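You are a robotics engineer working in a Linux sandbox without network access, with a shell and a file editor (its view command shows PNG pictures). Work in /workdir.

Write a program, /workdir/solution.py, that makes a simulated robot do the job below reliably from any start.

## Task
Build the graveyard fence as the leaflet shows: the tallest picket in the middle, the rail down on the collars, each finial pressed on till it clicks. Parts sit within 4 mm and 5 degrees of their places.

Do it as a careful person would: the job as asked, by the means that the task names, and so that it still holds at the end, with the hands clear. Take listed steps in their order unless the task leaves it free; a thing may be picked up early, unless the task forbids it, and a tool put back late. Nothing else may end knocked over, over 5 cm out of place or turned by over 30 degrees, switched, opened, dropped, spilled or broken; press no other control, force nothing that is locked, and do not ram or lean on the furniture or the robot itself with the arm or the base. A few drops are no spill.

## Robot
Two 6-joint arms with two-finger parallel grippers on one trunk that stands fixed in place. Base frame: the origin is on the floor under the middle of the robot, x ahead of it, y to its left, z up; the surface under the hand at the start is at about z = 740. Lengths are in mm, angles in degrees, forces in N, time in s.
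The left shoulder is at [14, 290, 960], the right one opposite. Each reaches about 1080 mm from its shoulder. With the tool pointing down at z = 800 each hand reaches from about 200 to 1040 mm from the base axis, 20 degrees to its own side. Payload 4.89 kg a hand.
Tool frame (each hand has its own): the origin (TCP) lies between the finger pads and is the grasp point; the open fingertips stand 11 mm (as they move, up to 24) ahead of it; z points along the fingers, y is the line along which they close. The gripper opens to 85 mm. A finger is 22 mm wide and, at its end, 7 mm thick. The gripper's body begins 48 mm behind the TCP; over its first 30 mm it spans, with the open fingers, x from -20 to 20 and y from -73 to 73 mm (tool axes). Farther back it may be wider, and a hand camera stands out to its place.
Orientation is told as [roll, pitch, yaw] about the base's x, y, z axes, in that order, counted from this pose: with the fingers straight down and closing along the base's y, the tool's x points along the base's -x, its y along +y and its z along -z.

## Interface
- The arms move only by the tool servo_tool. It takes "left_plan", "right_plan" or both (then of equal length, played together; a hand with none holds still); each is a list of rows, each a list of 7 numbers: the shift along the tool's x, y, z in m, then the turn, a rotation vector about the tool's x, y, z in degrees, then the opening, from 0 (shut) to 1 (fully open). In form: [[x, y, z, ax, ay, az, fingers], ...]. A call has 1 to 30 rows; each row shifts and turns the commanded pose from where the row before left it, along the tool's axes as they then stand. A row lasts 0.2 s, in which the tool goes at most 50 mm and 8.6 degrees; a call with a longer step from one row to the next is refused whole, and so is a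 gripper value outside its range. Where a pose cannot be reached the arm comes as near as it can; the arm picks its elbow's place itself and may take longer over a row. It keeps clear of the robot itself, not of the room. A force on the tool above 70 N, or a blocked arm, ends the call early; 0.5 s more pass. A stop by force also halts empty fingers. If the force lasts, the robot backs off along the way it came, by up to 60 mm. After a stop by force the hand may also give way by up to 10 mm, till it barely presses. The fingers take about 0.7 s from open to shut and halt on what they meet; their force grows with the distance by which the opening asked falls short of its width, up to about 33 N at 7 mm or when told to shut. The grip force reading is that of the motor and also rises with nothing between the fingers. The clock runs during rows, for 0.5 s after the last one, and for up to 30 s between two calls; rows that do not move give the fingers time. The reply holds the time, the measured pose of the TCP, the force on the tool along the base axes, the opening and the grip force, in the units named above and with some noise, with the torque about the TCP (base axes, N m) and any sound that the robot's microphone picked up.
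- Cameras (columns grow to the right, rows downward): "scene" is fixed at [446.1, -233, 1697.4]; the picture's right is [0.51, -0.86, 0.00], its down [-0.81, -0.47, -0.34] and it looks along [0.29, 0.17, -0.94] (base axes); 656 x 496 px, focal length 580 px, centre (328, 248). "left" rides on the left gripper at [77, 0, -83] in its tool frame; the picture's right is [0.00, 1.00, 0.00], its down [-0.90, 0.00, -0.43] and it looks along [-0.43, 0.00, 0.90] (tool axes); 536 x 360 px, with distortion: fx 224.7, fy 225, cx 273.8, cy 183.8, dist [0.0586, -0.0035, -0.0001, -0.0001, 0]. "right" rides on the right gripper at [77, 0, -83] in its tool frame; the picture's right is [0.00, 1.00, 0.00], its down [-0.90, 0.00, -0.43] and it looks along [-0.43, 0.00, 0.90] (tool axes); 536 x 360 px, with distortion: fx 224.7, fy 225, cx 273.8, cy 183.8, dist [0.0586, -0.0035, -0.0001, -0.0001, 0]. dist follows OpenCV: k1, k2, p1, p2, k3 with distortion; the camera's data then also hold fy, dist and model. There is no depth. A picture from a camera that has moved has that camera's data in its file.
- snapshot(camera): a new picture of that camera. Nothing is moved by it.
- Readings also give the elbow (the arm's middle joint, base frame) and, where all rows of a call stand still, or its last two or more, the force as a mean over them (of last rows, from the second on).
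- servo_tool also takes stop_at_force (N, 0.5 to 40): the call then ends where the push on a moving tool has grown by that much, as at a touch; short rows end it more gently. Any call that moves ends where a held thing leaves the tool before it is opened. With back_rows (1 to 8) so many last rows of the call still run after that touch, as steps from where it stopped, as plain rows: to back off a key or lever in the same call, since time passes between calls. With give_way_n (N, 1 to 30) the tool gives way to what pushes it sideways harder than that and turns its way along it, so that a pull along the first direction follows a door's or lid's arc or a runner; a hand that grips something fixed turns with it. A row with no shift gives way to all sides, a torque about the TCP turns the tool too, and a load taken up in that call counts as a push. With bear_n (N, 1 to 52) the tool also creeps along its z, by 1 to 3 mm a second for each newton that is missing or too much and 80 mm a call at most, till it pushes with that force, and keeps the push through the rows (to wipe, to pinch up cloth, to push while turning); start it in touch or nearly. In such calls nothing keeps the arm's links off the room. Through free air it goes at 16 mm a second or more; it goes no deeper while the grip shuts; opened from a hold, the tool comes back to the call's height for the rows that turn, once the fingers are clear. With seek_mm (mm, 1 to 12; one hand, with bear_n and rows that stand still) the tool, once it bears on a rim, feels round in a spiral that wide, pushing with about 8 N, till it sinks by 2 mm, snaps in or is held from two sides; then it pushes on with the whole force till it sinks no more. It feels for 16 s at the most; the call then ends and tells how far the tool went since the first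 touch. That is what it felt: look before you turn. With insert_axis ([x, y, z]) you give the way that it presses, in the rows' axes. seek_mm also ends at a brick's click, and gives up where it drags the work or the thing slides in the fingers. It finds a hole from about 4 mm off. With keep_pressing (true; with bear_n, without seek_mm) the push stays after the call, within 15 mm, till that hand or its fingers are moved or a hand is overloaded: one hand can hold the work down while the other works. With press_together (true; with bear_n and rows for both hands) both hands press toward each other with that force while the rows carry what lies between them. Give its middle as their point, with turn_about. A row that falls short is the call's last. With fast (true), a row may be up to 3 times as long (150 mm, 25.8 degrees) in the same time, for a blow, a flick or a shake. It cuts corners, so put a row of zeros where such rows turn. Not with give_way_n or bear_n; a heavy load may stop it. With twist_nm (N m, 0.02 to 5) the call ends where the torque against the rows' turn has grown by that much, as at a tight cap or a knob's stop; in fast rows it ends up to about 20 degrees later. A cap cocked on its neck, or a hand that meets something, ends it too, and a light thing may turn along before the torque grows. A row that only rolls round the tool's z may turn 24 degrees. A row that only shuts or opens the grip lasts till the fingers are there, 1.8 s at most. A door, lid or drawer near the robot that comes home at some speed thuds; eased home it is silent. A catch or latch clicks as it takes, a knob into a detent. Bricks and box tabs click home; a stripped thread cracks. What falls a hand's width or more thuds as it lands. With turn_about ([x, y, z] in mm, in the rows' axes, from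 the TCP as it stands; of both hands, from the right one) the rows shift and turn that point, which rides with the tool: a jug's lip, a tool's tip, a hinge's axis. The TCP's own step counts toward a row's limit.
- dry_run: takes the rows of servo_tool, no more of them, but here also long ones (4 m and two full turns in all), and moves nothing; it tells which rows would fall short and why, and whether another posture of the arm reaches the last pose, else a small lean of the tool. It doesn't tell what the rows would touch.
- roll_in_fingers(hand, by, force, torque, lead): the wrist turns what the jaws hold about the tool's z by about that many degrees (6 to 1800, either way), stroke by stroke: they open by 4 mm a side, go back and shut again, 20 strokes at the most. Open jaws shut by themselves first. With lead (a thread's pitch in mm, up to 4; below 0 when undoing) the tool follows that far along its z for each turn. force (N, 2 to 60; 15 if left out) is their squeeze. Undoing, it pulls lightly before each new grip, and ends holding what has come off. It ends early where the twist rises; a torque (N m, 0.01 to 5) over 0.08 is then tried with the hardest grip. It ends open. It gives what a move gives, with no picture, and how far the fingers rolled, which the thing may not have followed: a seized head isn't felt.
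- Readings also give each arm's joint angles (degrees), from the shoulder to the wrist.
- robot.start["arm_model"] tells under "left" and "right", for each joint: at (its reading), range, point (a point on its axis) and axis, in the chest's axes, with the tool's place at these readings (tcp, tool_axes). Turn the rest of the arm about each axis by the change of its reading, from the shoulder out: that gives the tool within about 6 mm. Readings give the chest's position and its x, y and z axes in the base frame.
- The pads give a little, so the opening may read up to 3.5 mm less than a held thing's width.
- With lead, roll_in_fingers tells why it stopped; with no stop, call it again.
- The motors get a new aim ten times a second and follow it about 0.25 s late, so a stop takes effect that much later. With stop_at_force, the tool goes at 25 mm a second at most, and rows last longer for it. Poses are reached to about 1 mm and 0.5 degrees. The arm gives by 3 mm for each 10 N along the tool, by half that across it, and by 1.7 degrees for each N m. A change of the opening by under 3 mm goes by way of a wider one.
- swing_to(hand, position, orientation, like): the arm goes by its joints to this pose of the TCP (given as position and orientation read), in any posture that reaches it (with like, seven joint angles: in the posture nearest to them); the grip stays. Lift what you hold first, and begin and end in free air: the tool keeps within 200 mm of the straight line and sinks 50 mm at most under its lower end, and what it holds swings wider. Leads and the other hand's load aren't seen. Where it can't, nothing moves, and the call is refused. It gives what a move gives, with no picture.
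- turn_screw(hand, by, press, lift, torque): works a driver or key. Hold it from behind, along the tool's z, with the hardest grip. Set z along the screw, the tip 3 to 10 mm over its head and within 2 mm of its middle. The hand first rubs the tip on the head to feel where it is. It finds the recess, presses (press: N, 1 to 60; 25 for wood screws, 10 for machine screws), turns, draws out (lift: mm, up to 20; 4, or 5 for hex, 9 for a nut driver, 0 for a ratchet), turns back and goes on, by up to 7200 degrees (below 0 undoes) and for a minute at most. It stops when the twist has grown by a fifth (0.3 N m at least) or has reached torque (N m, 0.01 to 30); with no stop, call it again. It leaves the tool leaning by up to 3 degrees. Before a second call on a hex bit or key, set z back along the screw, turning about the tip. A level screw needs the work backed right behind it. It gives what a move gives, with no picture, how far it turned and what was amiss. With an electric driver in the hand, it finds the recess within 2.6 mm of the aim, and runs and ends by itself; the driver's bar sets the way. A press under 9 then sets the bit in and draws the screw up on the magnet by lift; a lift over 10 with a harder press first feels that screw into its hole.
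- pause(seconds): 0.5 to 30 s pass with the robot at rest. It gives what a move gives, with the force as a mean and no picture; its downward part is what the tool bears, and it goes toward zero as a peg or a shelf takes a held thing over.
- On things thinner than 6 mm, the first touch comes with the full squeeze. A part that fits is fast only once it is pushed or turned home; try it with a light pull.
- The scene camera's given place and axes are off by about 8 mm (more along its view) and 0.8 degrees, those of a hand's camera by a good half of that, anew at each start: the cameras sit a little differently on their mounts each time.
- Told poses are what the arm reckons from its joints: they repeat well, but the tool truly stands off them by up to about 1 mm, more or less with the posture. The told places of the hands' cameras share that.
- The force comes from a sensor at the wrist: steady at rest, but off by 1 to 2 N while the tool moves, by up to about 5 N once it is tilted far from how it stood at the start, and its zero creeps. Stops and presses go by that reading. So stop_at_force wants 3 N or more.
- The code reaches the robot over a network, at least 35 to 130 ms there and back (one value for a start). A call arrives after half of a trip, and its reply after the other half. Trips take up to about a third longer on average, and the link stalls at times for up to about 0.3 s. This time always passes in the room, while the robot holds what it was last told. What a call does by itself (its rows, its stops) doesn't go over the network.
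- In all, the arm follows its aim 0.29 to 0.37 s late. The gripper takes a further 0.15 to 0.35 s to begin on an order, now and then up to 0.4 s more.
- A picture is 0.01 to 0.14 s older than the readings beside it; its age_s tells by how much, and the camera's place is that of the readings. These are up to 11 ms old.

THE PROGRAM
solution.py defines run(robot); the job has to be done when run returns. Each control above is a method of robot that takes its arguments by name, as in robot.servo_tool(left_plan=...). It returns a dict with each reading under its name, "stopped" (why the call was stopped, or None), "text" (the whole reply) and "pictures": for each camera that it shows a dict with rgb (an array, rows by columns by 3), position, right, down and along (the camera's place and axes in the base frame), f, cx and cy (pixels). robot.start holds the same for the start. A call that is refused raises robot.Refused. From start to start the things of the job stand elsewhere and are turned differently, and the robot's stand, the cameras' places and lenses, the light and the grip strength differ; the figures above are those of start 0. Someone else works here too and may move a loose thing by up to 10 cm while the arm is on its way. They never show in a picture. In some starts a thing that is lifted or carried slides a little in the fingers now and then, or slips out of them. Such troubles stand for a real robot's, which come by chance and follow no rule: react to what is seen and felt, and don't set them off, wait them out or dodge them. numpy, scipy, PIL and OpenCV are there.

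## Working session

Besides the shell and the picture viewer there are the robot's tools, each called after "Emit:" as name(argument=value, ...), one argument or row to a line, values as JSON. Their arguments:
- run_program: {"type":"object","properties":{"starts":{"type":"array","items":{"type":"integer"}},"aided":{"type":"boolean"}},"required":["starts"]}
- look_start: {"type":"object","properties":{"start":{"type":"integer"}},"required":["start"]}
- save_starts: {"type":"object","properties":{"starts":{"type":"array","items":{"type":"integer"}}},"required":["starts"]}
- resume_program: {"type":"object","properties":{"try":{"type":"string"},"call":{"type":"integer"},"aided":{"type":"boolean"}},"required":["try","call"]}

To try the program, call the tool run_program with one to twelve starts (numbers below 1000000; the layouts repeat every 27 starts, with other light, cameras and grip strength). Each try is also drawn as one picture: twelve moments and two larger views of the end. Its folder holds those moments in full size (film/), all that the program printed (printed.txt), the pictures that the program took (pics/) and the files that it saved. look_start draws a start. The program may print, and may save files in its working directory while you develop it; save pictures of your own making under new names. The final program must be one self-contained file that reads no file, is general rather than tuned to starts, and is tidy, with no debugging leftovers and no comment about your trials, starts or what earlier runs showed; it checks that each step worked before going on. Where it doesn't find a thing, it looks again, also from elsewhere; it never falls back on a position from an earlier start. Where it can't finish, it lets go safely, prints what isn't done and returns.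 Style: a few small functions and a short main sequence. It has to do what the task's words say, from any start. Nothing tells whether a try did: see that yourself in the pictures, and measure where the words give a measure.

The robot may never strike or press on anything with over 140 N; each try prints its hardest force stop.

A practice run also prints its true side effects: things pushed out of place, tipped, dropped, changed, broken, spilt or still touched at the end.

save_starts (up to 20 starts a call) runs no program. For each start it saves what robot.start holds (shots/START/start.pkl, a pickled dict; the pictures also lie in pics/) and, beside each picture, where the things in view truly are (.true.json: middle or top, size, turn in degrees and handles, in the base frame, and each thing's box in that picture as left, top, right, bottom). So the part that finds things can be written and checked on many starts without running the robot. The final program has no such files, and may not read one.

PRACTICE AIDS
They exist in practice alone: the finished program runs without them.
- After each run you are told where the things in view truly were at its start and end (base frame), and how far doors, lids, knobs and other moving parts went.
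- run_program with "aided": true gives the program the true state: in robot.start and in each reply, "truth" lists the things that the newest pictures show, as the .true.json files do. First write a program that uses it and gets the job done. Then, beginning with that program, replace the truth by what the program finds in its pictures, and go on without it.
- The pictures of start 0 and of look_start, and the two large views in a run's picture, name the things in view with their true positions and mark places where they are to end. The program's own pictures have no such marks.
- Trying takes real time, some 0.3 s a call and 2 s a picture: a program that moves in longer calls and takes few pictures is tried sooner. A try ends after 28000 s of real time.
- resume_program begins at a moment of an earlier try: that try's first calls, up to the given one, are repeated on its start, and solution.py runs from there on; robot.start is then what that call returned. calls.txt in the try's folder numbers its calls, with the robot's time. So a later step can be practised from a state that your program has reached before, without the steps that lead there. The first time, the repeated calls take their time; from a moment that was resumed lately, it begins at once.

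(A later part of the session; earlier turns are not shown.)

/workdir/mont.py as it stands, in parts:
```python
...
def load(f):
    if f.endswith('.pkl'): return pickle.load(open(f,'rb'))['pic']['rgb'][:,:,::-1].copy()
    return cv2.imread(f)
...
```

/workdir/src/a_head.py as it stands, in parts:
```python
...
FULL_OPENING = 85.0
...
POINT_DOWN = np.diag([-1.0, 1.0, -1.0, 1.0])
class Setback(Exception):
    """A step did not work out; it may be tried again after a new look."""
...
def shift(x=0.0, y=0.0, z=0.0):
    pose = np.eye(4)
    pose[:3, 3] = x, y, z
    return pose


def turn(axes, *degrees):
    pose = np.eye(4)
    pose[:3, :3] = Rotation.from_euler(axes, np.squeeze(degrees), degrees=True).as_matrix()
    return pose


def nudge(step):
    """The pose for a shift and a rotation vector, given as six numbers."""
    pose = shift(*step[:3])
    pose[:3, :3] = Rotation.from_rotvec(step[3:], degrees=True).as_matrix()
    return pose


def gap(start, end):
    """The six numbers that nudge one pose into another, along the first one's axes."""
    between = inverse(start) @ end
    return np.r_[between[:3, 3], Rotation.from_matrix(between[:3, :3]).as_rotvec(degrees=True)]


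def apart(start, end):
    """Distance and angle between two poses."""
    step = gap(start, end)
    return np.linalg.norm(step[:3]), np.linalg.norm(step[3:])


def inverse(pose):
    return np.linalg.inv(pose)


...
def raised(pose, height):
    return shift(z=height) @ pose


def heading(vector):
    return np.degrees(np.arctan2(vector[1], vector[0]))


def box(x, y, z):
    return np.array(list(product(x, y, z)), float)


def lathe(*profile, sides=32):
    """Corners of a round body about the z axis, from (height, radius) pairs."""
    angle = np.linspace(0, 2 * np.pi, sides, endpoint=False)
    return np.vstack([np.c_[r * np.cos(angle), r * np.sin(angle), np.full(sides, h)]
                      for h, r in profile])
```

```bash
cd /workdir; cat > src/b_arm.py <<'E'
# ---------------------------------------------------------------- arms

def hand_boxes(width):
    """Convex blocks that enclose the fingers and the palm at an opening, in the tool frame."""
    half = width / 2
    tip = np.sqrt(57.0 ** 2 - (half - 5) ** 2) - 32.5
    finger = [box((-11, 11), (half, half + 7), (tip - 7, tip)),
              box((-11, 11), (half, half + 14), (tip - 42, tip - 7)),
              np.vstack([box((-14, 14), (half + 1, half + 27), (tip - 46,)),
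                         box((-14, 14), (half + 1, half + 14), (tip - 40,)),
                         box((-20, 20), (8, 68), (-78, -62))])]
    return finger + [block * (1, -1, 1) for block in finger] + [box((-20, 20), (-30, 30), (-78, -48))]


def hand_points(width):
    """Points all over the hand, its camera and the last wrist link, in the tool frame."""
    blocks = hand_boxes(width) + [box((61, 96), (-14, 14), (-113, -78)),
                                  box((38, 61), (-6, 6), (-122, -98)),
                                  box((-56, -32), (-16, 16), (-120, -78))]
    share = np.linspace(0, 1, 5)[:, None, None, None]
    points = np.vstack([(share * b[:, None] + (1 - share) * b).reshape(-1, 3) for b in blocks])
    wrist = lathe(*[(z, 41) for z in range(-80, -300, -25)], sides=14)
    return np.vstack([np.unique(points.round(1), axis=0), wrist])


class Arm:
    """One arm with its gripper and hand camera.

    A posture is (swing of the arm's plane, the wrist's distance and height in that plane,
    the three wrist angles)."""

    def __init__(self, robot, side):
        self.robot, self.side, self.reply = robot, side, robot.start
        model = robot.start["arm_model"][side]
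        point, axis, tcp = (np.array(model[key]) for key in ("point", "axis", "tcp"))
        self.base = point[0] + robot.start["chest position"]
        self.span = sum(np.linalg.norm(np.cross(point[j] - point[i], axis[1]))
                        for i, j in ((1, 3), (3, 4)))
        self.offset = (tcp - point[0]) @ axis[1]
        self.wrist_link = abs((point[6] - point[5]) @ axis[5])
        self.hand_length = (tcp - point[5]) @ model["tool_axes"][2]
        picture = robot.start["pictures"][side]
        camera = shift(*picture["position"])
        camera[:3, :3] = np.transpose([picture["right"], picture["down"], picture["along"]])
        self.mount = inverse(self.pose) @ camera @ turn("z", 0)
        self.told_mount = self.mount
        self.opening = FULL_OPENING
        self.load = self.hold = None
        self.heard = ""

    def reading(self, name):
        return self.reply[f"{self.side}_{name}"]

    @property
    def pose(self):
        return shift(*self.reading("position")) @ turn("xyz", *self.reading("orientation")) @ POINT_DOWN

    def posture(self, pose):
        wrist = pose[:3, 3] - self.hand_length * pose[:3, 2] - self.base
        out = np.sqrt(max(wrist[0] ** 2 + wrist[1] ** 2 - self.offset ** 2, 1.0))
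        swing = heading(wrist) - np.degrees(np.arctan2(self.offset, out))
        rest = (turn("z", -swing) @ pose @ POINT_DOWN)[:3, :3]
        pitch = np.arctan2(rest[0, 2], rest[2, 2])
        angles = np.degrees([pitch, -np.arcsin(np.clip(rest[1, 2], -1, 1)), np.arctan2(rest[1, 0], rest[1, 1])])
        return np.r_[swing, out - self.wrist_link * np.cos(pitch), wrist[2] + self.wrist_link * np.sin(pitch), angles]

    def joints(self, posture):
        """Frames of the wrist's first joint, of the wrist's middle and of the tool."""
        swing, out, height, pitch, roll, spin = posture
        first = shift(*self.base) @ turn("z", swing) @ shift(out, self.offset, height) @ turn("y", pitch)
        middle = first @ shift(x=self.wrist_link) @ turn("XZ", roll, spin)
        return first, middle, middle @ shift(z=-self.hand_length) @ POINT_DOWN

    def strain(self, *poses):
        """How awkward the worst of these poses is: 0 if easy, infinite if out of reach."""
        worst = 0.0
        for pose in poses:
            _, out, height, pitch, roll, spin = self.posture(pose)
            slack = self.span - np.hypot(out, height)
            if slack < 3 or out < 200 or not -100 < pitch < 65 or abs(roll) > 60 or abs(spin) > 165:
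                return np.inf
            worst = max(worst, 2 * np.exp(-slack / 12) + (roll / 60) ** 2 + (spin / 150) ** 2)
        return worst

    def send(self, rows, **options):
        rows = [[*map(float, row), self.opening / FULL_OPENING] for row in rows]
        self.reply = self.robot.servo_tool(**{self.side + "_plan": rows}, **options)
        self.heard += self.reply.get("heard") or ""
        return self.reply["stopped"]

    def follow(self, *poses, step=40.0, **options):
        """Moves along straight lines through the poses; tells whether a touch ended the move."""
        rows = []
        for start, end in zip((self.pose, *poses), poses):
            whole = gap(start, end)
            count = int(max(np.linalg.norm(whole[:3]) / step, np.linalg.norm(whole[3:]) / 8)) + 1
            for done in range(count):
                along = nudge(whole * done / count)[:3, :3].T @ whole[:3]
                rows.append(np.r_[along / 1000, whole[3:]] / count)
        rows.append(np.zeros(6))
        for first in range(0, len(rows), 30):
            stopped = self.send(rows[first:first + 30], **options)
            if stopped and "as was asked" in stopped:
                return True
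            if stopped:
                raise Setback(stopped)
        return False

    def settle(self, pose):
        """Goes to a pose nearby and corrects what is left."""
        for _ in range(3):
            distance, angle = apart(self.pose, pose)
            if distance < 0.5 and angle < 0.3:
                return
            self.follow(pose, step=15)
        if max(apart(self.pose, pose)) > 3:
            raise Setback(f"the {self.side} arm falls short")

    def grip(self, width):
        self.opening = width
        self.send([np.zeros(6)])
        return self.reading("grip_width")


E
cat > collect.py <<'E'
import pickle
def sweep(arm, goal):
    a, b = arm.posture(arm.pose), arm.posture(goal)
    d, t = apart(arm.pose, goal)
    n = int(max(d / 35, np.abs(a - b)[3:].max() / 6)) + 2
    arm.follow(*[arm.joints(a + (b - a) * k)[2] for k in np.linspace(0, 1, n)[1:]], step=49)
def snap(arm, name, out):
    r = arm.robot.snapshot(camera=arm.side)
    out.append(dict(name=name, side=arm.side, pic=dict(r['pictures'][arm.side]), T=arm.pose, w=arm.reading('grip_width'), truth=r.get('truth'), mount=arm.mount))
    return r
def viewpoint(arm, target, distance, azimuth, slope):
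    for s in range(slope, 75, 4):
        cam = shift(*target) @ turn('z', azimuth) @ turn('y', -s) @ shift(z=distance) @ turn('y', -15) @ turn('z', 90) @ turn('y', 180) @ turn('z',180)
        T = cam @ inverse(arm.mount)
        if arm.strain(T) < 1.5: return T
    return viewpoint(arm, target, distance + 40, azimuth * 0.9, slope)
def run(robot):
    out = []
    arms = [Arm(robot, 'left'), Arm(robot, 'right')]
    things = lambda r: r['truth'] if isinstance(r['truth'], list) else r['truth']['things']
    sill = [t for t in things(robot.start) if 'sill' in t['name']]
    park = lambda arm: shift(380, np.sign(arm.base[1]) * 520, 1100) @ POINT_DOWN
    sweep(arms[1], park(arms[1]))
    for arm, spots in zip(arms, [[(540, 230), (780, 230)], [(540, -400), (780, -350), (540, -80), (760, -60)]]):
        for x, y in spots:
            sweep(arm, shift(x, y, 1040) @ turn('y', 0 if x < 700 else -5) @ POINT_DOWN); r = snap(arm, 'survey', out)
            sill += [t for t in things(r) if 'sill' in t['name']]
        c = np.array(sill[-1]['centre']) + (0, 0, 20)
        for d, az, sl in [(300, 0, 10), (240, -55, 25), (240, 55, 25), (200, 0, 45)]:
            T = viewpoint(arm, c, d, az, sl); sweep(arm, T); snap(arm, 'sill', out)
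            print(arm.side, T[:3, 3].round(), arm.posture(T).round(), np.round(apart(arm.pose, T), 1))
        sweep(arm, raised(arm.pose @ shift(z=-60), 80)); sweep(arm, park(arm))
    pickle.dump(out, open('views.pkl', 'wb'))
E
cat src/a_head.py src/b_arm.py collect.py > solution.py; python3 -c "
exec(open('solution.py').read())
class R: pass
for s in (2,15):
  r=R(); r.start=pickle.load(open(f'shots/{s}/start.pkl','rb'))
  for n in ('left','right'):
    a=Arm(r,n); print(a.posture(a.pose).round(1), a.reading('joint angles'), np.round(apart(a.joints(a.posture(a.pose))[2],a.pose),3), a.span)
    for d, az, sl in [(300, 0, 10), (240, -55, 25), (240, 55, 25), (200, 0, 45)]:
        T=viewpoint(a,(817,125,780) if s==2 else (944,-165,780),d,az,sl); print('  ',T[:3,3].round(),T[:3,2].round(2),(T@a.mount)[:3,3].round(),a.posture(T).round())
print(len(hand_points(30)))
"
```

```text
[  5.9 395.  360.2   0.   -0.   -5.9] [-5.9, 1.1, 0.0, 98.4, 99.6, 90.0, -5.9] [0. 0.] 816.9451323515343
   [841. 126. 992.] [-0.01 -0.   -1.  ] [ 765.  125. 1075.] [-11. 725. 275.   0.  -0.  11.]
   [814. 131. 937.] [ 0.14 -0.21 -0.97] [759. 208. 998.] [ -8. 647. 193. -10. -11. -46.]
   [813. 120. 937.] [ 0.14  0.21 -0.97] [759.  42. 998.] [-16. 687. 203.  -5.  14.  71.]
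   [785. 126. 897.] [ 0.57 -0.   -0.82] [676. 125. 921.] [-15. 560.  80. -34.   8.  12.]
[ 1.570e+01  4.372e+02  3.154e+02 -1.000e-01  1.000e-01 -1.570e+01] [15.8, 8.1, 0.0, 97.4, 105.6, 90.0, 15.8] [0. 0.] 816.9772417074603
   [797. 125. 992.] [ 0.2   0.   -0.98] [ 705.  125. 1058.] [ 30. 769. 252. -10.  -6. -29.]
   [ 631.  243. 1052.] [ 0.53 -0.33 -0.78] [ 537.  303. 1069.] [ 50. 757. 271.  -6. -38. -81.]
   [813. 120. 937.] [ 0.14  0.21 -0.97] [759.  42. 998.] [ 25. 762. 189. -13.   7.  29.]
   [786. 125. 897.] [ 0.57  0.   -0.82] [676. 125. 921.] [ 33. 704.  86. -30. -18. -28.]
[-21.1 481.1 333.6   0.   -0.   21.1] [21.1, 13.2, 0.0, 88.6, 101.8, 90.0, 21.1] [0. 0.] 816.9795374132157
   [ 850. -166.  975.] [ 0.52 -0.   -0.85] [ 743. -165. 1003.] [-33. 786. 176. -27.  16.  29.]
   [ 914. -123.  932.] [ 0.29 -0.42 -0.86] [854. -36. 961.] [-21. 800. 136. -26. -17. -30.]
   [ 558. -317. 1079.] [ 0.72  0.28 -0.64] [ 455. -356. 1071.] [-59. 759. 253. -11.  50.  75.]
   [ 894. -166.  894.] [ 0.68 -0.   -0.74] [ 784. -165.  900.] [-32. 801.  51. -38.  21.  25.]
[-9.200e+00  4.802e+02  3.492e+02 -0.000e+00 -1.000e-01  9.300e+00] [-9.2, 12.7, 0.0, 86.9, 99.6, 90.1, -9.3] [0. 0.] 816.924036138521
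   [ 924. -165.  992.] [ 0.2  -0.   -0.98] [ 832. -165. 1058.] [  8. 746. 249. -11.  -2.  -8.]
   [ 934. -151.  935.] [ 0.18 -0.26 -0.95] [877. -70. 990.] [ 13. 785. 193.  -7. -17. -67.]
   [ 941. -170.  936.] [ 0.15  0.2  -0.97] [ 886. -248.  998.] [  4. 760. 194.  -9.  11.  50.]
   [ 913. -165.  896.] [ 0.57 -0.   -0.82] [ 803. -165.  921.] [  9. 666.  80. -34.  -5.  -8.]
1492
```

Emit:
run_program(
  starts=[1,2,3,5,7,10,12,13,15,17,18,21],
  aided=true,
)

```text
start 1: the program ran to its end; ended at 58 s after 33 calls; force stops 0; side effects: none; picture: runs/007_start1/film.png
truly, at the start (base frame, mm): fence sill middle [782.0, -63.0, 760.0], turned -89.0 degrees; short picket middle [566.0, 145.0, 765.0], turned -89.0 degrees; medium picket middle [579.0, 45.0, 765.0], turned -89.0 degrees; tall picket middle [590.0, 195.0, 765.0], turned -89.0 degrees; medium picket middle [579.0, 95.0, 765.0], turned -89.0 degrees; short picket middle [567.0, -5.0, 765.0], turned -89.0 degrees; fence rail middle [657.0, -208.0, 764.0], turned -89.0 degrees; finial middle [602.0, -353.0, 777.0], turned -158.0 degrees; finial middle [881.0, -44.0, 768.0], turned -41.0 degrees; finial middle [507.0, -262.0, 777.0], turned 58.0 degrees; finial middle [567.0, -119.0, 777.0], turned 40.0 degrees; finial middle [505.0, -342.0, 777.0], turned 178.0 degrees; orange t-shirt middle [652.0, -521.0, 793.0], its own corners (two of the hem, then the upper outer ends) [[772.0, -501.0, 795.0], [768.0, -566.0, 790.0], [681.0, -592.0, 791.0], [686.0, -450.0, 793.0]], the middle of its top edge [777.0, -522.0, 789.0], 27% lying open; folded orange t-shirt middle [661.0, -528.0, 771.0], turned -89.0 degrees; folded orange t-shirt middle [670.0, -523.0, 750.0], turned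 -91.0 degrees; blue jeans middle [670.0, 379.0, 804.0], its own corners (two of the hem, then the upper outer ends) [[626.0, 293.0, 807.0], [602.0, 316.0, 808.0], [765.0, 360.0, 812.0], [763.0, 347.0, 819.0]], the middle of its top edge [771.0, 469.0, 809.0], 25% lying open
truly, at the end (base frame, mm): fence sill middle [782.0, -63.0, 760.0], turned -89.0 degrees; short picket middle [566.0, 145.0, 765.0], turned -89.0 degrees; medium picket middle [579.0, 45.0, 765.0], turned -89.0 degrees; tall picket middle [590.0, 195.0, 765.0], turned -89.0 degrees; medium picket middle [579.0, 95.0, 765.0], turned -89.0 degrees; short picket middle [567.0, -5.0, 765.0], turned -89.0 degrees; fence rail middle [657.0, -208.0, 764.0], turned -89.0 degrees; finial middle [602.0, -353.0, 777.0], turned -158.0 degrees; finial middle [881.0, -44.0, 768.0], turned -41.0 degrees; finial middle [507.0, -262.0, 777.0], turned 58.0 degrees; finial middle [567.0, -119.0, 777.0], turned 40.0 degrees; finial middle [505.0, -342.0, 777.0], turned 178.0 degrees; orange t-shirt middle [652.0, -521.0, 793.0], its own corners (two of the hem, then the upper outer ends) [[772.0, -501.0, 795.0], [768.0, -566.0, 790.0], [681.0, -592.0, 791.0], [686.0, -450.0, 793.0]], the middle of its top edge [777.0, -522.0, 789.0], 27% lying open; folded orange t-shirt middle [661.0, -528.0, 771.0], turned -89.0 degrees; blue jeans middle [670.0, 379.0, 804.0], its own corners (two of the hem, then the upper outer ends) [[626.0, 293.0, 807.0], [602.0, 316.0, 808.0], [765.0, 360.0, 812.0], [763.0, 347.0, 819.0]], the middle of its top edge [771.0, 469.0, 809.0], 25% lying open
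left [790. -63. 993.] [-25. 752. 269.  -3.   2.  25.] [0.8 0.1]
left [778. -57. 937.] [-22. 697. 189. -12.  -8. -32.] [1.2 0.3]
left [778. -69. 937.] [-29. 759. 208.  -1.  15.  84.] [0.9 0.1]
left [750. -63. 897.] [-31. 635.  85. -31.  17.  26.] [0.7 0.4]
right [806. -63. 992.] [ 16. 718. 275.   0.   0. -16.] [0.8 0.1]
right [778. -58. 936.] [ 21. 687. 205.  -4. -14. -76.] [1.3 0.1]
right [778. -68. 936.] [ 14. 637. 192. -11.  10.  41.] [1.  0.2]
right [751. -63. 897.] [ 21. 561.  82. -33. -12. -18.] [0.6 0.2]

start 2: the program ran to its end; ended at 58 s after 33 calls; force stops 0; side effects: none; picture: runs/007_start2/film.png
truly, at the start (base frame, mm): fence sill middle [817.0, 125.0, 760.0], turned -84.0 degrees; short picket middle [582.0, 258.0, 765.0], turned -91.0 degrees; medium picket middle [593.0, 158.0, 765.0], turned -91.0 degrees; tall picket middle [607.0, 308.0, 765.0], turned -91.0 degrees; medium picket middle [594.0, 208.0, 765.0], turned -91.0 degrees; short picket middle [580.0, 108.0, 765.0], turned -91.0 degrees; fence rail middle [667.0, -96.0, 764.0], turned -91.0 degrees; finial middle [495.0, -180.0, 777.0], turned 17.0 degrees; finial middle [571.0, -9.0, 777.0], turned -84.0 degrees; finial middle [786.0, -128.0, 768.0], turned 38.0 degrees; finial middle [492.0, 8.0, 777.0], turned 77.0 degrees; finial middle [581.0, -241.0, 777.0], turned -37.0 degrees; blue jeans middle [670.0, 478.0, 804.0], its own corners (two of the hem, then the upper outer ends) [[626.0, 393.0, 807.0], [602.0, 415.0, 808.0], [765.0, 460.0, 812.0], [763.0, 447.0, 819.0]], the middle of its top edge [771.0, 569.0, 809.0], 25% lying open; folded blue jeans middle [661.0, 479.0, 779.0], turned -89.0 degrees; parts board middle [603.0, 43.0, 752.0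], turned -91.0 degrees; folded blue jeans middle [667.0, 489.0, 753.0], turned -91.0 degrees
truly, at the end (base frame, mm): fence sill middle [817.0, 125.0, 760.0], turned -84.0 degrees; short picket middle [582.0, 258.0, 765.0], turned -91.0 degrees; medium picket middle [593.0, 158.0, 765.0], turned -91.0 degrees; tall picket middle [607.0, 308.0, 765.0], turned -91.0 degrees; medium picket middle [594.0, 208.0, 765.0], turned -91.0 degrees; short picket middle [580.0, 108.0, 765.0], turned -91.0 degrees; fence rail middle [667.0, -96.0, 764.0], turned -91.0 degrees; finial middle [495.0, -180.0, 777.0], turned 17.0 degrees; finial middle [571.0, -9.0, 777.0], turned -84.0 degrees; finial middle [786.0, -128.0, 768.0], turned 38.0 degrees; finial middle [492.0, 8.0, 777.0], turned 77.0 degrees; finial middle [581.0, -241.0, 777.0], turned -37.0 degrees; blue jeans middle [670.0, 478.0, 804.0], its own corners (two of the hem, then the upper outer ends) [[626.0, 393.0, 807.0], [602.0, 415.0, 808.0], [765.0, 460.0, 812.0], [763.0, 447.0, 819.0]], the middle of its top edge [771.0, 569.0, 809.0], 25% lying open; orange t-shirt middle [651.0, -422.0, 793.0], its own corners (two of the hem, then the upper outer ends) [[772.0, -401.0, 795.0], [768.0, -466.0, 790.0], [681.0, -493.0, 791.0], [686.0, -350.0, 793.0]], the middle of its top edge [777.0, -422.0, 789.0], 27% lying open; folded blue jeans middle [661.0, 479.0, 779.0], turned -89.0 degrees; folded orange t-shirt middle [661.0, -428.0, 771.0], turned -89.0 degrees
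left [841. 126. 992.] [-11. 725. 275.   0.  -0.  11.] [0.8 0.3]
left [814. 131. 937.] [ -8. 647. 193. -10. -11. -46.] [0.8 0.4]
left [813. 120. 937.] [-16. 687. 203.  -5.  14.  71.] [0.9 0.3]
left [785. 126. 897.] [-15. 560.  80. -34.   8.  12.] [0.6 0.1]
right [797. 125. 992.] [ 30. 769. 252. -10.  -6. -29.] [0.9 0.2]
right [ 631.  243. 1052.] [ 50. 757. 271.  -6. -38. -81.] [0.3 0.2]
right [813. 120. 937.] [ 25. 762. 189. -13.   7.  29.] [1.  0.3]
right [786. 125. 897.] [ 33. 704.  86. -30. -18. -28.] [0.9 0.3]

start 3: the program ran to its end; ended at 61 s after 33 calls; force stops 0; side effects: none; picture: runs/007_start3/film.png
truly, at the start (base frame, mm): fence sill middle [863.0, -147.0, 760.0], turned -81.0 degrees; short picket middle [631.0, 145.0, 765.0], turned -90.0 degrees; medium picket middle [643.0, 45.0, 765.0], turned -90.0 degrees; tall picket middle [656.0, 195.0, 765.0], turned -90.0 degrees; medium picket middle [643.0, 95.0, 765.0], turned -90.0 degrees; short picket middle [631.0, -5.0, 765.0], turned -90.0 degrees; fence rail middle [681.0, -226.0, 761.0], turned 100.0 degrees; finial middle [553.0, -77.0, 777.0], turned 10.0 degrees; finial middle [541.0, -359.0, 777.0], turned 18.0 degrees; finial middle [515.0, -292.0, 768.0], turned -47.0 degrees; finial middle [761.0, -54.0, 777.0], turned -89.0 degrees; finial middle [587.0, -251.0, 777.0], turned -100.0 degrees; orange t-shirt middle [701.0, -522.0, 793.0], its own corners (two of the hem, then the upper outer ends) [[822.0, -501.0, 795.0], [818.0, -566.0, 790.0], [731.0, -593.0, 791.0], [736.0, -450.0, 793.0]], the middle of its top edge [827.0, -522.0, 789.0], 27% lying open; folded orange t-shirt middle [711.0, -528.0, 771.0], turned -89.0 degrees; folded orange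 t-shirt middle [719.0, -523.0, 750.0], turned -91.0 degrees; parts board middle [654.0, -70.0, 752.0], turned -90.0 degrees
truly, at the end (base frame, mm): fence sill middle [863.0, -147.0, 760.0], turned -81.0 degrees; short picket middle [631.0, 145.0, 765.0], turned -90.0 degrees; medium picket middle [643.0, 45.0, 765.0], turned -90.0 degrees; tall picket middle [656.0, 195.0, 765.0], turned -90.0 degrees; medium picket middle [643.0, 95.0, 765.0], turned -90.0 degrees; short picket middle [631.0, -5.0, 765.0], turned -90.0 degrees; fence rail middle [681.0, -226.0, 761.0], turned 100.0 degrees; finial middle [553.0, -77.0, 777.0], turned 10.0 degrees; finial middle [541.0, -359.0, 777.0], turned 18.0 degrees; finial middle [515.0, -292.0, 768.0], turned -47.0 degrees; finial middle [761.0, -54.0, 777.0], turned -89.0 degrees; finial middle [587.0, -251.0, 777.0], turned -100.0 degrees; orange t-shirt middle [701.0, -522.0, 793.0], its own corners (two of the hem, then the upper outer ends) [[822.0, -501.0, 795.0], [818.0, -566.0, 790.0], [731.0, -593.0, 791.0], [736.0, -450.0, 793.0]], the middle of its top edge [827.0, -522.0, 789.0], 27% lying open
left [ 814. -146.  988.] [-31. 774. 227. -17.  10.  30.] [1.  0.1]
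left [ 854. -133.  937.] [-25. 790. 178. -16.  -9. -29.] [0.4 0.2]
left [ 573. -290. 1063.] [-57. 755. 257.  -7.  46.  80.] [1.8 0.5]
left [ 832. -146.  898.] [-33. 754.  87. -30.  18.  28.] [1.6 0.4]
right [ 887. -147.  992.] [  9. 762. 275.   0.   0. -10.] [0.5 0.3]
right [ 859. -142.  937.] [ 14. 722. 202.  -5. -14. -68.] [0.5 0.2]
right [ 859. -152.  937.] [  6. 685. 194. -10.  11.  48.] [0.7 0.2]
right [ 832. -147.  897.] [ 12. 595.  80. -34.  -7. -10.] [0.4 0.2]

start 5: the program ran to its end; ended at 59 s after 33 calls; force stops 0; side effects: none; picture: runs/007_start5/film.png
truly, at the start (base frame, mm): fence sill middle [814.0, 119.0, 760.0], turned 87.0 degrees; short picket middle [580.0, 195.0, 765.0], turned -90.0 degrees; medium picket middle [593.0, 95.0, 765.0], turned -90.0 degrees; tall picket middle [605.0, 245.0, 765.0], turned -90.0 degrees; medium picket middle [593.0, 145.0, 765.0], turned -90.0 degrees; short picket middle [580.0, 45.0, 765.0], turned -90.0 degrees; fence rail middle [669.0, -159.0, 764.0], turned -90.0 degrees; finial middle [461.0, -76.0, 768.0], turned -169.0 degrees; finial middle [814.0, -165.0, 768.0], turned -174.0 degrees; finial middle [779.0, -84.0, 752.0], turned -62.0 degrees; finial middle [508.0, -222.0, 777.0], turned 46.0 degrees; finial middle [578.0, -54.0, 777.0], turned 93.0 degrees; blue jeans middle [670.0, 429.0, 804.0], its own corners (two of the hem, then the upper outer ends) [[626.0, 343.0, 807.0], [602.0, 366.0, 808.0], [765.0, 410.0, 812.0], [763.0, 397.0, 819.0]], the middle of its top edge [771.0, 519.0, 809.0], 25% lying open; folded blue jeans middle [661.0, 429.0, 779.0], turned -89.0 degrees; folded blue jeans middle [667.0, 439.0, 753.0], turned -91.0 degrees; orange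 t-shirt middle [652.0, -471.0, 793.0], its own corners (two of the hem, then the upper outer ends) [[772.0, -451.0, 795.0], [768.0, -516.0, 790.0], [681.0, -542.0, 791.0], [686.0, -400.0, 793.0]], the middle of its top edge [777.0, -472.0, 789.0], 27% lying open
truly, at the end (base frame, mm): fence sill middle [814.0, 119.0, 760.0], turned 87.0 degrees; short picket middle [580.0, 195.0, 765.0], turned -90.0 degrees; medium picket middle [593.0, 95.0, 765.0], turned -90.0 degrees; tall picket middle [605.0, 245.0, 765.0], turned -90.0 degrees; medium picket middle [593.0, 145.0, 765.0], turned -90.0 degrees; short picket middle [580.0, 45.0, 765.0], turned -90.0 degrees; fence rail middle [669.0, -159.0, 764.0], turned -90.0 degrees; finial middle [461.0, -76.0, 768.0], turned -169.0 degrees; finial middle [814.0, -165.0, 768.0], turned -174.0 degrees; finial middle [779.0, -84.0, 752.0], turned -62.0 degrees; finial middle [508.0, -222.0, 777.0], turned 46.0 degrees; finial middle [578.0, -54.0, 777.0], turned 93.0 degrees; orange t-shirt middle [652.0, -471.0, 793.0], its own corners (two of the hem, then the upper outer ends) [[772.0, -451.0, 795.0], [768.0, -516.0, 790.0], [681.0, -542.0, 791.0], [686.0, -400.0, 793.0]], the middle of its top edge [777.0, -472.0, 789.0], 27% lying open; blue jeans middle [670.0, 429.0, 804.0], its own corners (two of the hem, then the upper outer ends) [[626.0, 343.0, 807.0], [602.0, 366.0, 808.0], [765.0, 410.0, 812.0], [763.0, 397.0, 819.0]], the middle of its top edge [771.0, 519.0, 809.0], 25% lying open; folded orange t-shirt middle [661.0, -478.0, 771.0], turned -89.0 degrees; folded blue jeans middle [661.0, 429.0, 779.0], turned -89.0 degrees
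left [838. 120. 993.] [-12. 725. 275.   0.  -0.  12.] [1.7 0.4]
left [812. 125. 937.] [ -9. 647. 194. -10. -10. -45.] [0.5 0.4]
left [810. 115. 937.] [-17. 687. 203.  -5.  14.  71.] [0.4 0.3]
left [783. 120. 897.] [-15. 561.  81. -34.   9.  13.] [0.4 0.2]
right [794. 119. 992.] [ 29. 763. 251. -10.  -6. -29.] [1.5 0.2]
right [635. 250. 996.] [ 52. 776. 199.  -2. -47. -87.] [1.1 0.1]
right [810. 114. 936.] [ 25. 756. 188. -13.   7.  29.] [0.9 0.2]
right [783. 119. 896.] [ 33. 699.  86. -30. -18. -28.] [0.4 0.1]

start 7: the program ran to its end; ended at 58 s after 33 calls; force stops 0; side effects: none; picture: runs/007_start7/film.png
truly, at the start (base frame, mm): fence sill middle [814.0, -183.0, 760.0], turned 87.0 degrees; short picket middle [581.0, 45.0, 765.0], turned -90.0 degrees; medium picket middle [593.0, -55.0, 765.0], turned -90.0 degrees; tall picket middle [606.0, 95.0, 765.0], turned -90.0 degrees; medium picket middle [593.0, -5.0, 765.0], turned -90.0 degrees; short picket middle [581.0, -105.0, 765.0], turned -90.0 degrees; fence rail middle [669.0, -309.0, 764.0], turned -90.0 degrees; finial middle [535.0, -254.0, 777.0], turned 92.0 degrees; finial middle [623.0, -418.0, 777.0], turned -173.0 degrees; finial middle [460.0, -221.0, 768.0], turned -139.0 degrees; finial middle [469.0, -394.0, 768.0], turned 171.0 degrees; finial middle [527.0, -465.0, 777.0], turned -176.0 degrees; orange t-shirt middle [651.0, -622.0, 793.0], its own corners (two of the hem, then the upper outer ends) [[772.0, -601.0, 795.0], [768.0, -666.0, 790.0], [681.0, -693.0, 791.0], [686.0, -550.0, 793.0]], the middle of its top edge [777.0, -622.0, 789.0], 27% lying open; blue jeans middle [670.0, 278.0, 804.0], its own corners (two of the hem, then the upper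 outer ends) [[626.0, 193.0, 807.0], [602.0, 215.0, 808.0], [765.0, 260.0, 812.0], [763.0, 247.0, 819.0]], the middle of its top edge [771.0, 369.0, 809.0], 25% lying open; folded orange t-shirt middle [661.0, -628.0, 771.0], turned -89.0 degrees; folded orange t-shirt middle [669.0, -623.0, 750.0], turned -91.0 degrees
truly, at the end (base frame, mm): fence sill middle [814.0, -183.0, 760.0], turned 87.0 degrees; short picket middle [581.0, 45.0, 765.0], turned -90.0 degrees; medium picket middle [593.0, -55.0, 765.0], turned -90.0 degrees; tall picket middle [606.0, 95.0, 765.0], turned -90.0 degrees; medium picket middle [593.0, -5.0, 765.0], turned -90.0 degrees; short picket middle [581.0, -105.0, 765.0], turned -90.0 degrees; fence rail middle [669.0, -309.0, 764.0], turned -90.0 degrees; finial middle [535.0, -254.0, 777.0], turned 92.0 degrees; finial middle [623.0, -418.0, 777.0], turned -173.0 degrees; finial middle [460.0, -221.0, 768.0], turned -139.0 degrees; finial middle [469.0, -394.0, 768.0], turned 171.0 degrees; finial middle [527.0, -465.0, 777.0], turned -176.0 degrees; orange t-shirt middle [651.0, -622.0, 793.0], its own corners (two of the hem, then the upper outer ends) [[772.0, -601.0, 795.0], [768.0, -666.0, 790.0], [681.0, -693.0, 791.0], [686.0, -550.0, 793.0]], the middle of its top edge [777.0, -622.0, 789.0], 27% lying open; folded orange t-shirt middle [661.0, -628.0, 771.0], turned -89.0 degrees
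left [ 764. -183.  988.] [-35. 761. 228. -16.  11.  34.] [0.7 0.2]
left [ 804. -169.  936.] [-28. 769. 177. -17.  -8. -26.] [0.2 0.3]
left [ 487. -327. 1084.] [-63. 749. 284.  -4.  47.  85.] [0.8 0.3]
left [ 783. -183.  897.] [-37. 742.  88. -29.  20.  31.] [2.2 0.2]
right [ 838. -183.  992.] [  7. 704. 275.   0.   0.  -7.] [1.3 0.2]
right [ 811. -178.  937.] [ 12. 662. 201.  -6. -13. -67.] [0.9 0.2]
right [ 810. -188.  937.] [  4. 627. 195.  -9.  11.  50.] [1.  0.1]
right [ 783. -183.  897.] [ 10. 535.  80. -34.  -6.  -8.] [1.  0.2]

start 10: the program crashed; ended at 14 s after 9 calls; force stops 0; side effects: none; picture: runs/007_start10/film.png
truly, at the start (base frame, mm): fence sill middle [866.0, -290.0, 760.0], turned -87.0 degrees; short picket middle [653.0, 68.0, 765.0], turned -90.0 degrees; medium picket middle [665.0, -32.0, 765.0], turned -90.0 degrees; tall picket middle [677.0, 118.0, 765.0], turned -90.0 degrees; medium picket middle [665.0, 18.0, 765.0], turned -90.0 degrees; short picket middle [653.0, -82.0, 765.0], turned -90.0 degrees; fence rail middle [748.0, -300.0, 764.0], turned -87.0 degrees; finial middle [671.0, -237.0, 777.0], turned -21.0 degrees; finial middle [531.0, -183.0, 768.0], turned 86.0 degrees; finial middle [662.0, -172.0, 777.0], turned -16.0 degrees; finial middle [631.0, -418.0, 777.0], turned -73.0 degrees; finial middle [540.0, -566.0, 768.0], turned -19.0 degrees; blue jeans middle [720.0, 279.0, 804.0], its own corners (two of the hem, then the upper outer ends) [[676.0, 193.0, 807.0], [652.0, 216.0, 808.0], [815.0, 260.0, 812.0], [813.0, 247.0, 819.0]], the middle of its top edge [821.0, 369.0, 809.0], 25% lying open; parts board middle [676.0, -147.0, 752.0], turned -90.0 degrees; folded blue jeans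 middle [711.0, 279.0, 779.0], turned -89.0 degrees; folded blue jeans middle [717.0, 289.0, 753.0], turned -91.0 degrees
truly, at the end (base frame, mm): fence sill middle [866.0, -290.0, 760.0], turned -87.0 degrees; short picket middle [653.0, 68.0, 765.0], turned -90.0 degrees; medium picket middle [665.0, -32.0, 765.0], turned -90.0 degrees; tall picket middle [677.0, 118.0, 765.0], turned -90.0 degrees; medium picket middle [665.0, 18.0, 765.0], turned -90.0 degrees; short picket middle [653.0, -82.0, 765.0], turned -90.0 degrees; fence rail middle [748.0, -300.0, 764.0], turned -87.0 degrees; finial middle [671.0, -237.0, 777.0], turned -21.0 degrees; finial middle [531.0, -183.0, 768.0], turned 86.0 degrees; finial middle [662.0, -172.0, 777.0], turned -16.0 degrees; finial middle [631.0, -418.0, 777.0], turned -73.0 degrees; finial middle [540.0, -566.0, 768.0], turned -19.0 degrees; leaflet middle [1062.0, -215.0, 873.0], turned -90.0 degrees; parts board middle [676.0, -147.0, 752.0], turned -90.0 degrees; orange t-shirt middle [702.0, -621.0, 793.0], its own corners (two of the hem, then the upper outer ends) [[822.0, -601.0, 795.0], [818.0, -666.0, 790.0], [731.0, -692.0, 791.0], [736.0, -550.0, 793.0]], the middle of its top edge [827.0, -622.0, 789.0], 27% lying open; folded orange t-shirt middle [711.0, -628.0, 771.0], turned -89.0 degrees
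left [ 747. -290.  958.] [-44. 792. 133. -30.  27.  37.] [0.9 0.2]
left [ 831. -240.  925.] [-30. 788. 111. -32. -14. -21.] [0.8 0.2]
Traceback (most recent call last):
AttributeError: 'tuple' object has no attribute 'squeeze'

During handling of the above exception, another exception occurred:

Traceback (most recent call last):
  File "solution.py", line 246, in run
    T = viewpoint(arm, c, d, az, sl); sweep(arm, T); snap(arm, 'sill', out)
  File "solution.py", line 232, in viewpoint
    return viewpoint(arm, target, distance + 40, azimuth * 0.9, slope)
  File "solution.py", line 232, in viewpoint
    return viewpoint(arm, target, distance + 40, azimuth * 0.9, slope)
  File "solution.py", line 232, in viewpoint
    return viewpoint(arm, target, distance + 40, azimuth * 0.9, slope)
  File "solution.py", line 231, in viewpoint
    if arm.strain(T) < 1.5: return T
       ~~~~~~~~~~^^^
  File "solution.py", line 170, in strain
    _, out, height, pitch, roll, spin = self.posture(pose)
                                        ~~~~~~~~~~~~^^^^^^
  File "solution.py", line 154, in posture
    rest = (turn("z", -swing) @ pose @ POINT_DOWN)[:3, :3]
            ~~~~^^^^^^^^^^^^^
  File "solution.py", line 43, in turn
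    pose[:3, :3] = Rotation.from_euler(axes, np.squeeze(degrees), degrees=True).as_matrix()
                                             ~~~~~~~~~~^^^^^^^^^
RecursionError: maximum recursion depth exceeded

start 12: the program crashed; ended at 14 s after 9 calls; force stops 0; side effects: none; picture: runs/007_start12/film.png
truly, at the start (base frame, mm): fence sill middle [788.0, -236.0, 760.0], turned -87.0 degrees; short picket middle [568.0, 122.0, 765.0], turned -89.0 degrees; medium picket middle [582.0, 22.0, 765.0], turned -89.0 degrees; tall picket middle [592.0, 172.0, 765.0], turned -89.0 degrees; medium picket middle [581.0, 72.0, 765.0], turned -89.0 degrees; short picket middle [570.0, -28.0, 765.0], turned -89.0 degrees; fence rail middle [669.0, -262.0, 764.0], turned 81.0 degrees; finial middle [593.0, -142.0, 777.0], turned -94.0 degrees; finial middle [541.0, -110.0, 777.0], turned 72.0 degrees; finial middle [538.0, -392.0, 777.0], turned -153.0 degrees; finial middle [507.0, -264.0, 777.0], turned -89.0 degrees; finial middle [485.0, -158.0, 777.0], turned -150.0 degrees; orange t-shirt middle [652.0, -571.0, 793.0], its own corners (two of the hem, then the upper outer ends) [[772.0, -551.0, 795.0], [768.0, -616.0, 790.0], [681.0, -642.0, 791.0], [686.0, -500.0, 793.0]], the middle of its top edge [777.0, -572.0, 789.0], 27% lying open; folded orange t-shirt middle [661.0, -578.0, 771.0], turned -89.0 degrees; parts board middle [594.0, -93.0, 752.0], turned -89.0 degrees; folded orange t-shirt middle [670.0, -573.0, 750.0], turned -91.0 degrees
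truly, at the end (base frame, mm): fence sill middle [788.0, -236.0, 760.0], turned -87.0 degrees; medium picket middle [582.0, 22.0, 765.0], turned -89.0 degrees; tall picket middle [592.0, 172.0, 765.0], turned -89.0 degrees; medium picket middle [581.0, 72.0, 765.0], turned -89.0 degrees; short picket middle [570.0, -28.0, 765.0], turned -89.0 degrees; fence rail middle [669.0, -262.0, 764.0], turned 81.0 degrees; finial middle [593.0, -142.0, 777.0], turned -94.0 degrees; finial middle [541.0, -110.0, 777.0], turned 72.0 degrees; finial middle [538.0, -392.0, 777.0], turned -153.0 degrees; finial middle [507.0, -264.0, 777.0], turned -89.0 degrees; finial middle [485.0, -158.0, 777.0], turned -150.0 degrees; leaflet middle [972.0, -189.0, 873.0], turned -92.0 degrees; parts board middle [594.0, -93.0, 752.0], turned -89.0 degrees; orange t-shirt middle [652.0, -571.0, 793.0], its own corners (two of the hem, then the upper outer ends) [[772.0, -551.0, 795.0], [768.0, -616.0, 790.0], [681.0, -642.0, 791.0], [686.0, -500.0, 793.0]], the middle of its top edge [777.0, -572.0, 789.0], 27% lying open; folded orange t-shirt middle [661.0, -578.0, 771.0], turned -89.0 degrees; folded orange t-shirt middle [670.0, -573.0, 750.0], turned -91.0 degrees
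left [ 725. -236.  984.] [-40. 762. 214. -18.  15.  38.] [2.9 0.5]
left [ 779. -222.  936.] [-32. 783. 176. -17.  -7. -22.] [0.8 0.4]
Traceback (most recent call last):
AttributeError: 'tuple' object has no attribute 'squeeze'

During handling of the above exception, another exception occurred:

Traceback (most recent call last):
  File "solution.py", line 246, in run
    T = viewpoint(arm, c, d, az, sl); sweep(arm, T); snap(arm, 'sill', out)
  File "solution.py", line 232, in viewpoint
    return viewpoint(arm, target, distance + 40, azimuth * 0.9, slope)
  File "solution.py", line 232, in viewpoint
    return viewpoint(arm, target, distance + 40, azimuth * 0.9, slope)
  File "solution.py", line 232, in viewpoint
    return viewpoint(arm, target, distance + 40, azimuth * 0.9, slope)
  File "solution.py", line 231, in viewpoint
    if arm.strain(T) < 1.5: return T
       ~~~~~~~~~~^^^
  File "solution.py", line 170, in strain
    _, out, height, pitch, roll, spin = self.posture(pose)
                                        ~~~~~~~~~~~~^^^^^^
  File "solution.py", line 154, in posture
    rest = (turn("z", -swing) @ pose @ POINT_DOWN)[:3, :3]
            ~~~~^^^^^^^^^^^^^
  File "solution.py", line 43, in turn
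    pose[:3, :3] = Rotation.from_euler(axes, np.squeeze(degrees), degrees=True).as_matrix()
                                             ~~~~~~~~~~^^^^^^^^^
RecursionError: maximum recursion depth exceeded

start 13: the program ran to its end; ended at 58 s after 33 calls; force stops 0; side effects: none; picture: runs/007_start13/film.png
truly, at the start (base frame, mm): fence sill middle [814.0, -12.0, 760.0], turned -90.0 degrees; short picket middle [588.0, 202.0, 765.0], turned -90.0 degrees; medium picket middle [600.0, 101.0, 765.0], turned -90.0 degrees; tall picket middle [613.0, 251.0, 765.0], turned -90.0 degrees; medium picket middle [600.0, 151.0, 765.0], turned -90.0 degrees; short picket middle [587.0, 52.0, 765.0], turned -90.0 degrees; fence rail middle [674.0, -153.0, 764.0], turned -90.0 degrees; finial middle [597.0, -69.0, 777.0], turned -73.0 degrees; finial middle [500.0, -9.0, 777.0], turned 143.0 degrees; finial middle [619.0, -4.0, 777.0], turned 79.0 degrees; finial middle [557.0, -266.0, 777.0], turned -167.0 degrees; finial middle [722.0, -225.0, 777.0], turned 78.0 degrees; blue jeans middle [670.0, 428.0, 804.0], its own corners (two of the hem, then the upper outer ends) [[626.0, 343.0, 807.0], [602.0, 365.0, 808.0], [765.0, 410.0, 812.0], [763.0, 397.0, 819.0]], the middle of its top edge [771.0, 519.0, 809.0], 25% lying open; folded blue jeans middle [661.0, 429.0, 779.0], turned -89.0 degrees; parts board middle [610.0, -14.0, 752.0], turned -90.0 degrees; folded blue jeans middle [667.0, 439.0, 753.0], turned -91.0 degrees
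truly, at the end (base frame, mm): fence sill middle [814.0, -12.0, 760.0], turned -90.0 degrees; short picket middle [588.0, 202.0, 765.0], turned -90.0 degrees; medium picket middle [600.0, 101.0, 765.0], turned -90.0 degrees; tall picket middle [613.0, 251.0, 765.0], turned -90.0 degrees; medium picket middle [600.0, 151.0, 765.0], turned -90.0 degrees; short picket middle [587.0, 52.0, 765.0], turned -90.0 degrees; fence rail middle [674.0, -153.0, 764.0], turned -90.0 degrees; finial middle [597.0, -69.0, 777.0], turned -73.0 degrees; finial middle [500.0, -9.0, 777.0], turned 143.0 degrees; finial middle [619.0, -4.0, 777.0], turned 79.0 degrees; finial middle [557.0, -266.0, 777.0], turned -167.0 degrees; finial middle [722.0, -225.0, 777.0], turned 78.0 degrees; orange t-shirt middle [651.0, -472.0, 793.0], its own corners (two of the hem, then the upper outer ends) [[772.0, -451.0, 795.0], [768.0, -516.0, 790.0], [681.0, -543.0, 791.0], [686.0, -400.0, 793.0]], the middle of its top edge [777.0, -472.0, 789.0], 27% lying open; blue jeans middle [670.0, 428.0, 804.0], its own corners (two of the hem, then the upper outer ends) [[626.0, 343.0, 807.0], [602.0, 365.0, 808.0], [765.0, 410.0, 812.0], [763.0, 397.0, 819.0]], the middle of its top edge [771.0, 519.0, 809.0], 25% lying open; folded blue jeans middle [661.0, 429.0, 779.0], turned -89.0 degrees; folded orange t-shirt middle [661.0, -478.0, 771.0], turned -89.0 degrees
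left [824. -13. 993.] [-21. 754. 269.  -3.   1.  21.] [1.7 0.3]
left [810.  -7. 937.] [-18. 700. 191. -12.  -9. -36.] [1.3 0.3]
left [811. -17. 937.] [-25. 756. 207.  -3.  14.  80.] [0.5 0.2]
left [783. -13. 897.] [-26. 631.  84. -32.  14.  22.] [0.5 0.3]
right [823. -12. 993.] [ 20. 742. 269.  -3.  -1. -19.] [1.1 0.1]
right [810.  -7. 937.] [ 24. 741. 206.  -3. -14. -78.] [1.1 0.2]
right [811. -17. 937.] [ 17. 689. 191. -12.   9.  38.] [0.2 0.1]
right [783. -12. 897.] [ 24. 616.  83. -32. -13. -20.] [0.3 0.2]

start 15: the program ran to its end; ended at 59 s after 33 calls; force stops 0; side effects: none; picture: runs/007_start15/film.png
truly, at the start (base frame, mm): fence sill middle [944.0, -165.0, 760.0], turned -88.0 degrees; short picket middle [702.0, 109.0, 765.0], turned -87.0 degrees; medium picket middle [719.0, 10.0, 765.0], turned -87.0 degrees; tall picket middle [724.0, 160.0, 765.0], turned -87.0 degrees; medium picket middle [717.0, 60.0, 765.0], turned -87.0 degrees; short picket middle [709.0, -41.0, 765.0], turned -87.0 degrees; fence rail middle [808.0, -240.0, 764.0], turned -87.0 degrees; finial middle [567.0, -378.0, 768.0], turned 131.0 degrees; finial middle [727.0, -323.0, 777.0], turned -115.0 degrees; finial middle [667.0, -353.0, 777.0], turned -113.0 degrees; finial middle [624.0, -108.0, 777.0], turned -153.0 degrees; finial middle [753.0, -269.0, 777.0], turned -119.0 degrees; orange t-shirt middle [752.0, -571.0, 793.0], its own corners (two of the hem, then the upper outer ends) [[872.0, -550.0, 795.0], [868.0, -616.0, 790.0], [781.0, -642.0, 791.0], [786.0, -500.0, 793.0]], the middle of its top edge [877.0, -572.0, 789.0], 27% lying open; folded orange t-shirt middle [761.0, -578.0, 771.0], turned -89.0 degrees; folded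 orange t-shirt middle [770.0, -573.0, 750.0], turned -91.0 degrees; parts board middle [736.0, -105.0, 752.0], turned -87.0 degrees
truly, at the end (base frame, mm): fence sill middle [944.0, -165.0, 760.0], turned -88.0 degrees; short picket middle [702.0, 109.0, 765.0], turned -87.0 degrees; medium picket middle [719.0, 10.0, 765.0], turned -87.0 degrees; tall picket middle [724.0, 160.0, 765.0], turned -87.0 degrees; medium picket middle [717.0, 60.0, 765.0], turned -87.0 degrees; short picket middle [709.0, -41.0, 765.0], turned -87.0 degrees; fence rail middle [808.0, -240.0, 764.0], turned -87.0 degrees; finial middle [567.0, -378.0, 768.0], turned 131.0 degrees; finial middle [727.0, -323.0, 777.0], turned -115.0 degrees; finial middle [667.0, -353.0, 777.0], turned -113.0 degrees; finial middle [624.0, -108.0, 777.0], turned -153.0 degrees; finial middle [753.0, -269.0, 777.0], turned -119.0 degrees
left [ 850. -166.  975.] [-33. 786. 176. -27.  16.  29.] [1.1 0.4]
left [ 914. -123.  932.] [-21. 800. 136. -26. -17. -30.] [1.  0.5]
left [ 558. -317. 1079.] [-59. 759. 253. -11.  50.  75.] [1.7 0.3]
left [ 894. -166.  894.] [-32. 801.  51. -38.  21.  25.] [2.7 0.5]
right [ 924. -165.  992.] [  8. 746. 249. -11.  -2.  -8.] [1.5 0.6]
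right [ 934. -151.  935.] [ 13. 785. 193.  -7. -17. -67.] [0.4 0.1]
right [ 941. -170.  936.] [  4. 760. 194.  -9.  11.  50.] [0.7 0.4]
right [ 913. -165.  896.] [  9. 666.  80. -34.  -5.  -8.] [0.6 0.3]

start 17: the program ran to its end; ended at 58 s after 33 calls; force stops 0; side effects: none; picture: runs/007_start17/film.png
truly, at the start (base frame, mm): fence sill middle [785.0, -39.0, 760.0], turned -91.0 degrees; short picket middle [581.0, 195.0, 765.0], turned -90.0 degrees; medium picket middle [593.0, 95.0, 765.0], turned -90.0 degrees; tall picket middle [606.0, 245.0, 765.0], turned -90.0 degrees; medium picket middle [593.0, 145.0, 765.0], turned -90.0 degrees; short picket middle [581.0, 45.0, 765.0], turned -90.0 degrees; fence rail middle [669.0, -159.0, 764.0], turned -90.0 degrees; finial middle [496.0, -86.0, 777.0], turned -49.0 degrees; finial middle [866.0, 24.0, 768.0], turned 60.0 degrees; finial middle [474.0, -32.0, 768.0], turned -159.0 degrees; finial middle [489.0, -367.0, 768.0], turned -53.0 degrees; finial middle [611.0, -30.0, 777.0], turned -134.0 degrees; blue jeans middle [670.0, 428.0, 804.0], its own corners (two of the hem, then the upper outer ends) [[626.0, 343.0, 807.0], [602.0, 365.0, 808.0], [765.0, 410.0, 812.0], [763.0, 397.0, 819.0]], the middle of its top edge [771.0, 519.0, 809.0], 25% lying open; folded blue jeans middle [661.0, 429.0, 779.0], turned -89.0 degrees; folded blue jeans middle [667.0, 439.0, 753.0], turned -91.0 degrees; orange t-shirt middle [651.0, -472.0, 793.0], its own corners (two of the hem, then the upper outer ends) [[772.0, -451.0, 795.0], [768.0, -516.0, 790.0], [681.0, -543.0, 791.0], [686.0, -400.0, 793.0]], the middle of its top edge [777.0, -472.0, 789.0], 27% lying open
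truly, at the end (base frame, mm): fence sill middle [785.0, -39.0, 760.0], turned -91.0 degrees; short picket middle [581.0, 195.0, 765.0], turned -90.0 degrees; medium picket middle [593.0, 95.0, 765.0], turned -90.0 degrees; tall picket middle [606.0, 245.0, 765.0], turned -90.0 degrees; medium picket middle [593.0, 145.0, 765.0], turned -90.0 degrees; short picket middle [581.0, 45.0, 765.0], turned -90.0 degrees; fence rail middle [669.0, -159.0, 764.0], turned -90.0 degrees; finial middle [496.0, -86.0, 777.0], turned -49.0 degrees; finial middle [866.0, 24.0, 768.0], turned 60.0 degrees; finial middle [474.0, -32.0, 768.0], turned -159.0 degrees; finial middle [489.0, -367.0, 768.0], turned -53.0 degrees; finial middle [611.0, -30.0, 777.0], turned -134.0 degrees; orange t-shirt middle [651.0, -472.0, 793.0], its own corners (two of the hem, then the upper outer ends) [[772.0, -451.0, 795.0], [768.0, -516.0, 790.0], [681.0, -543.0, 791.0], [686.0, -400.0, 793.0]], the middle of its top edge [777.0, -472.0, 789.0], 27% lying open; blue jeans middle [670.0, 428.0, 804.0], its own corners (two of the hem, then the upper outer ends) [[626.0, 343.0, 807.0], [602.0, 365.0, 808.0], [765.0, 410.0, 812.0], [763.0, 397.0, 819.0]], the middle of its top edge [771.0, 519.0, 809.0], 25% lying open; folded blue jeans middle [661.0, 429.0, 779.0], turned -89.0 degrees; folded orange t-shirt middle [661.0, -478.0, 771.0], turned -89.0 degrees
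left [793. -40. 993.] [-24. 743. 270.  -3.   1.  24.] [1.8 0.3]
left [780. -33. 937.] [-21. 687. 190. -12.  -8. -33.] [0.5 0.3]
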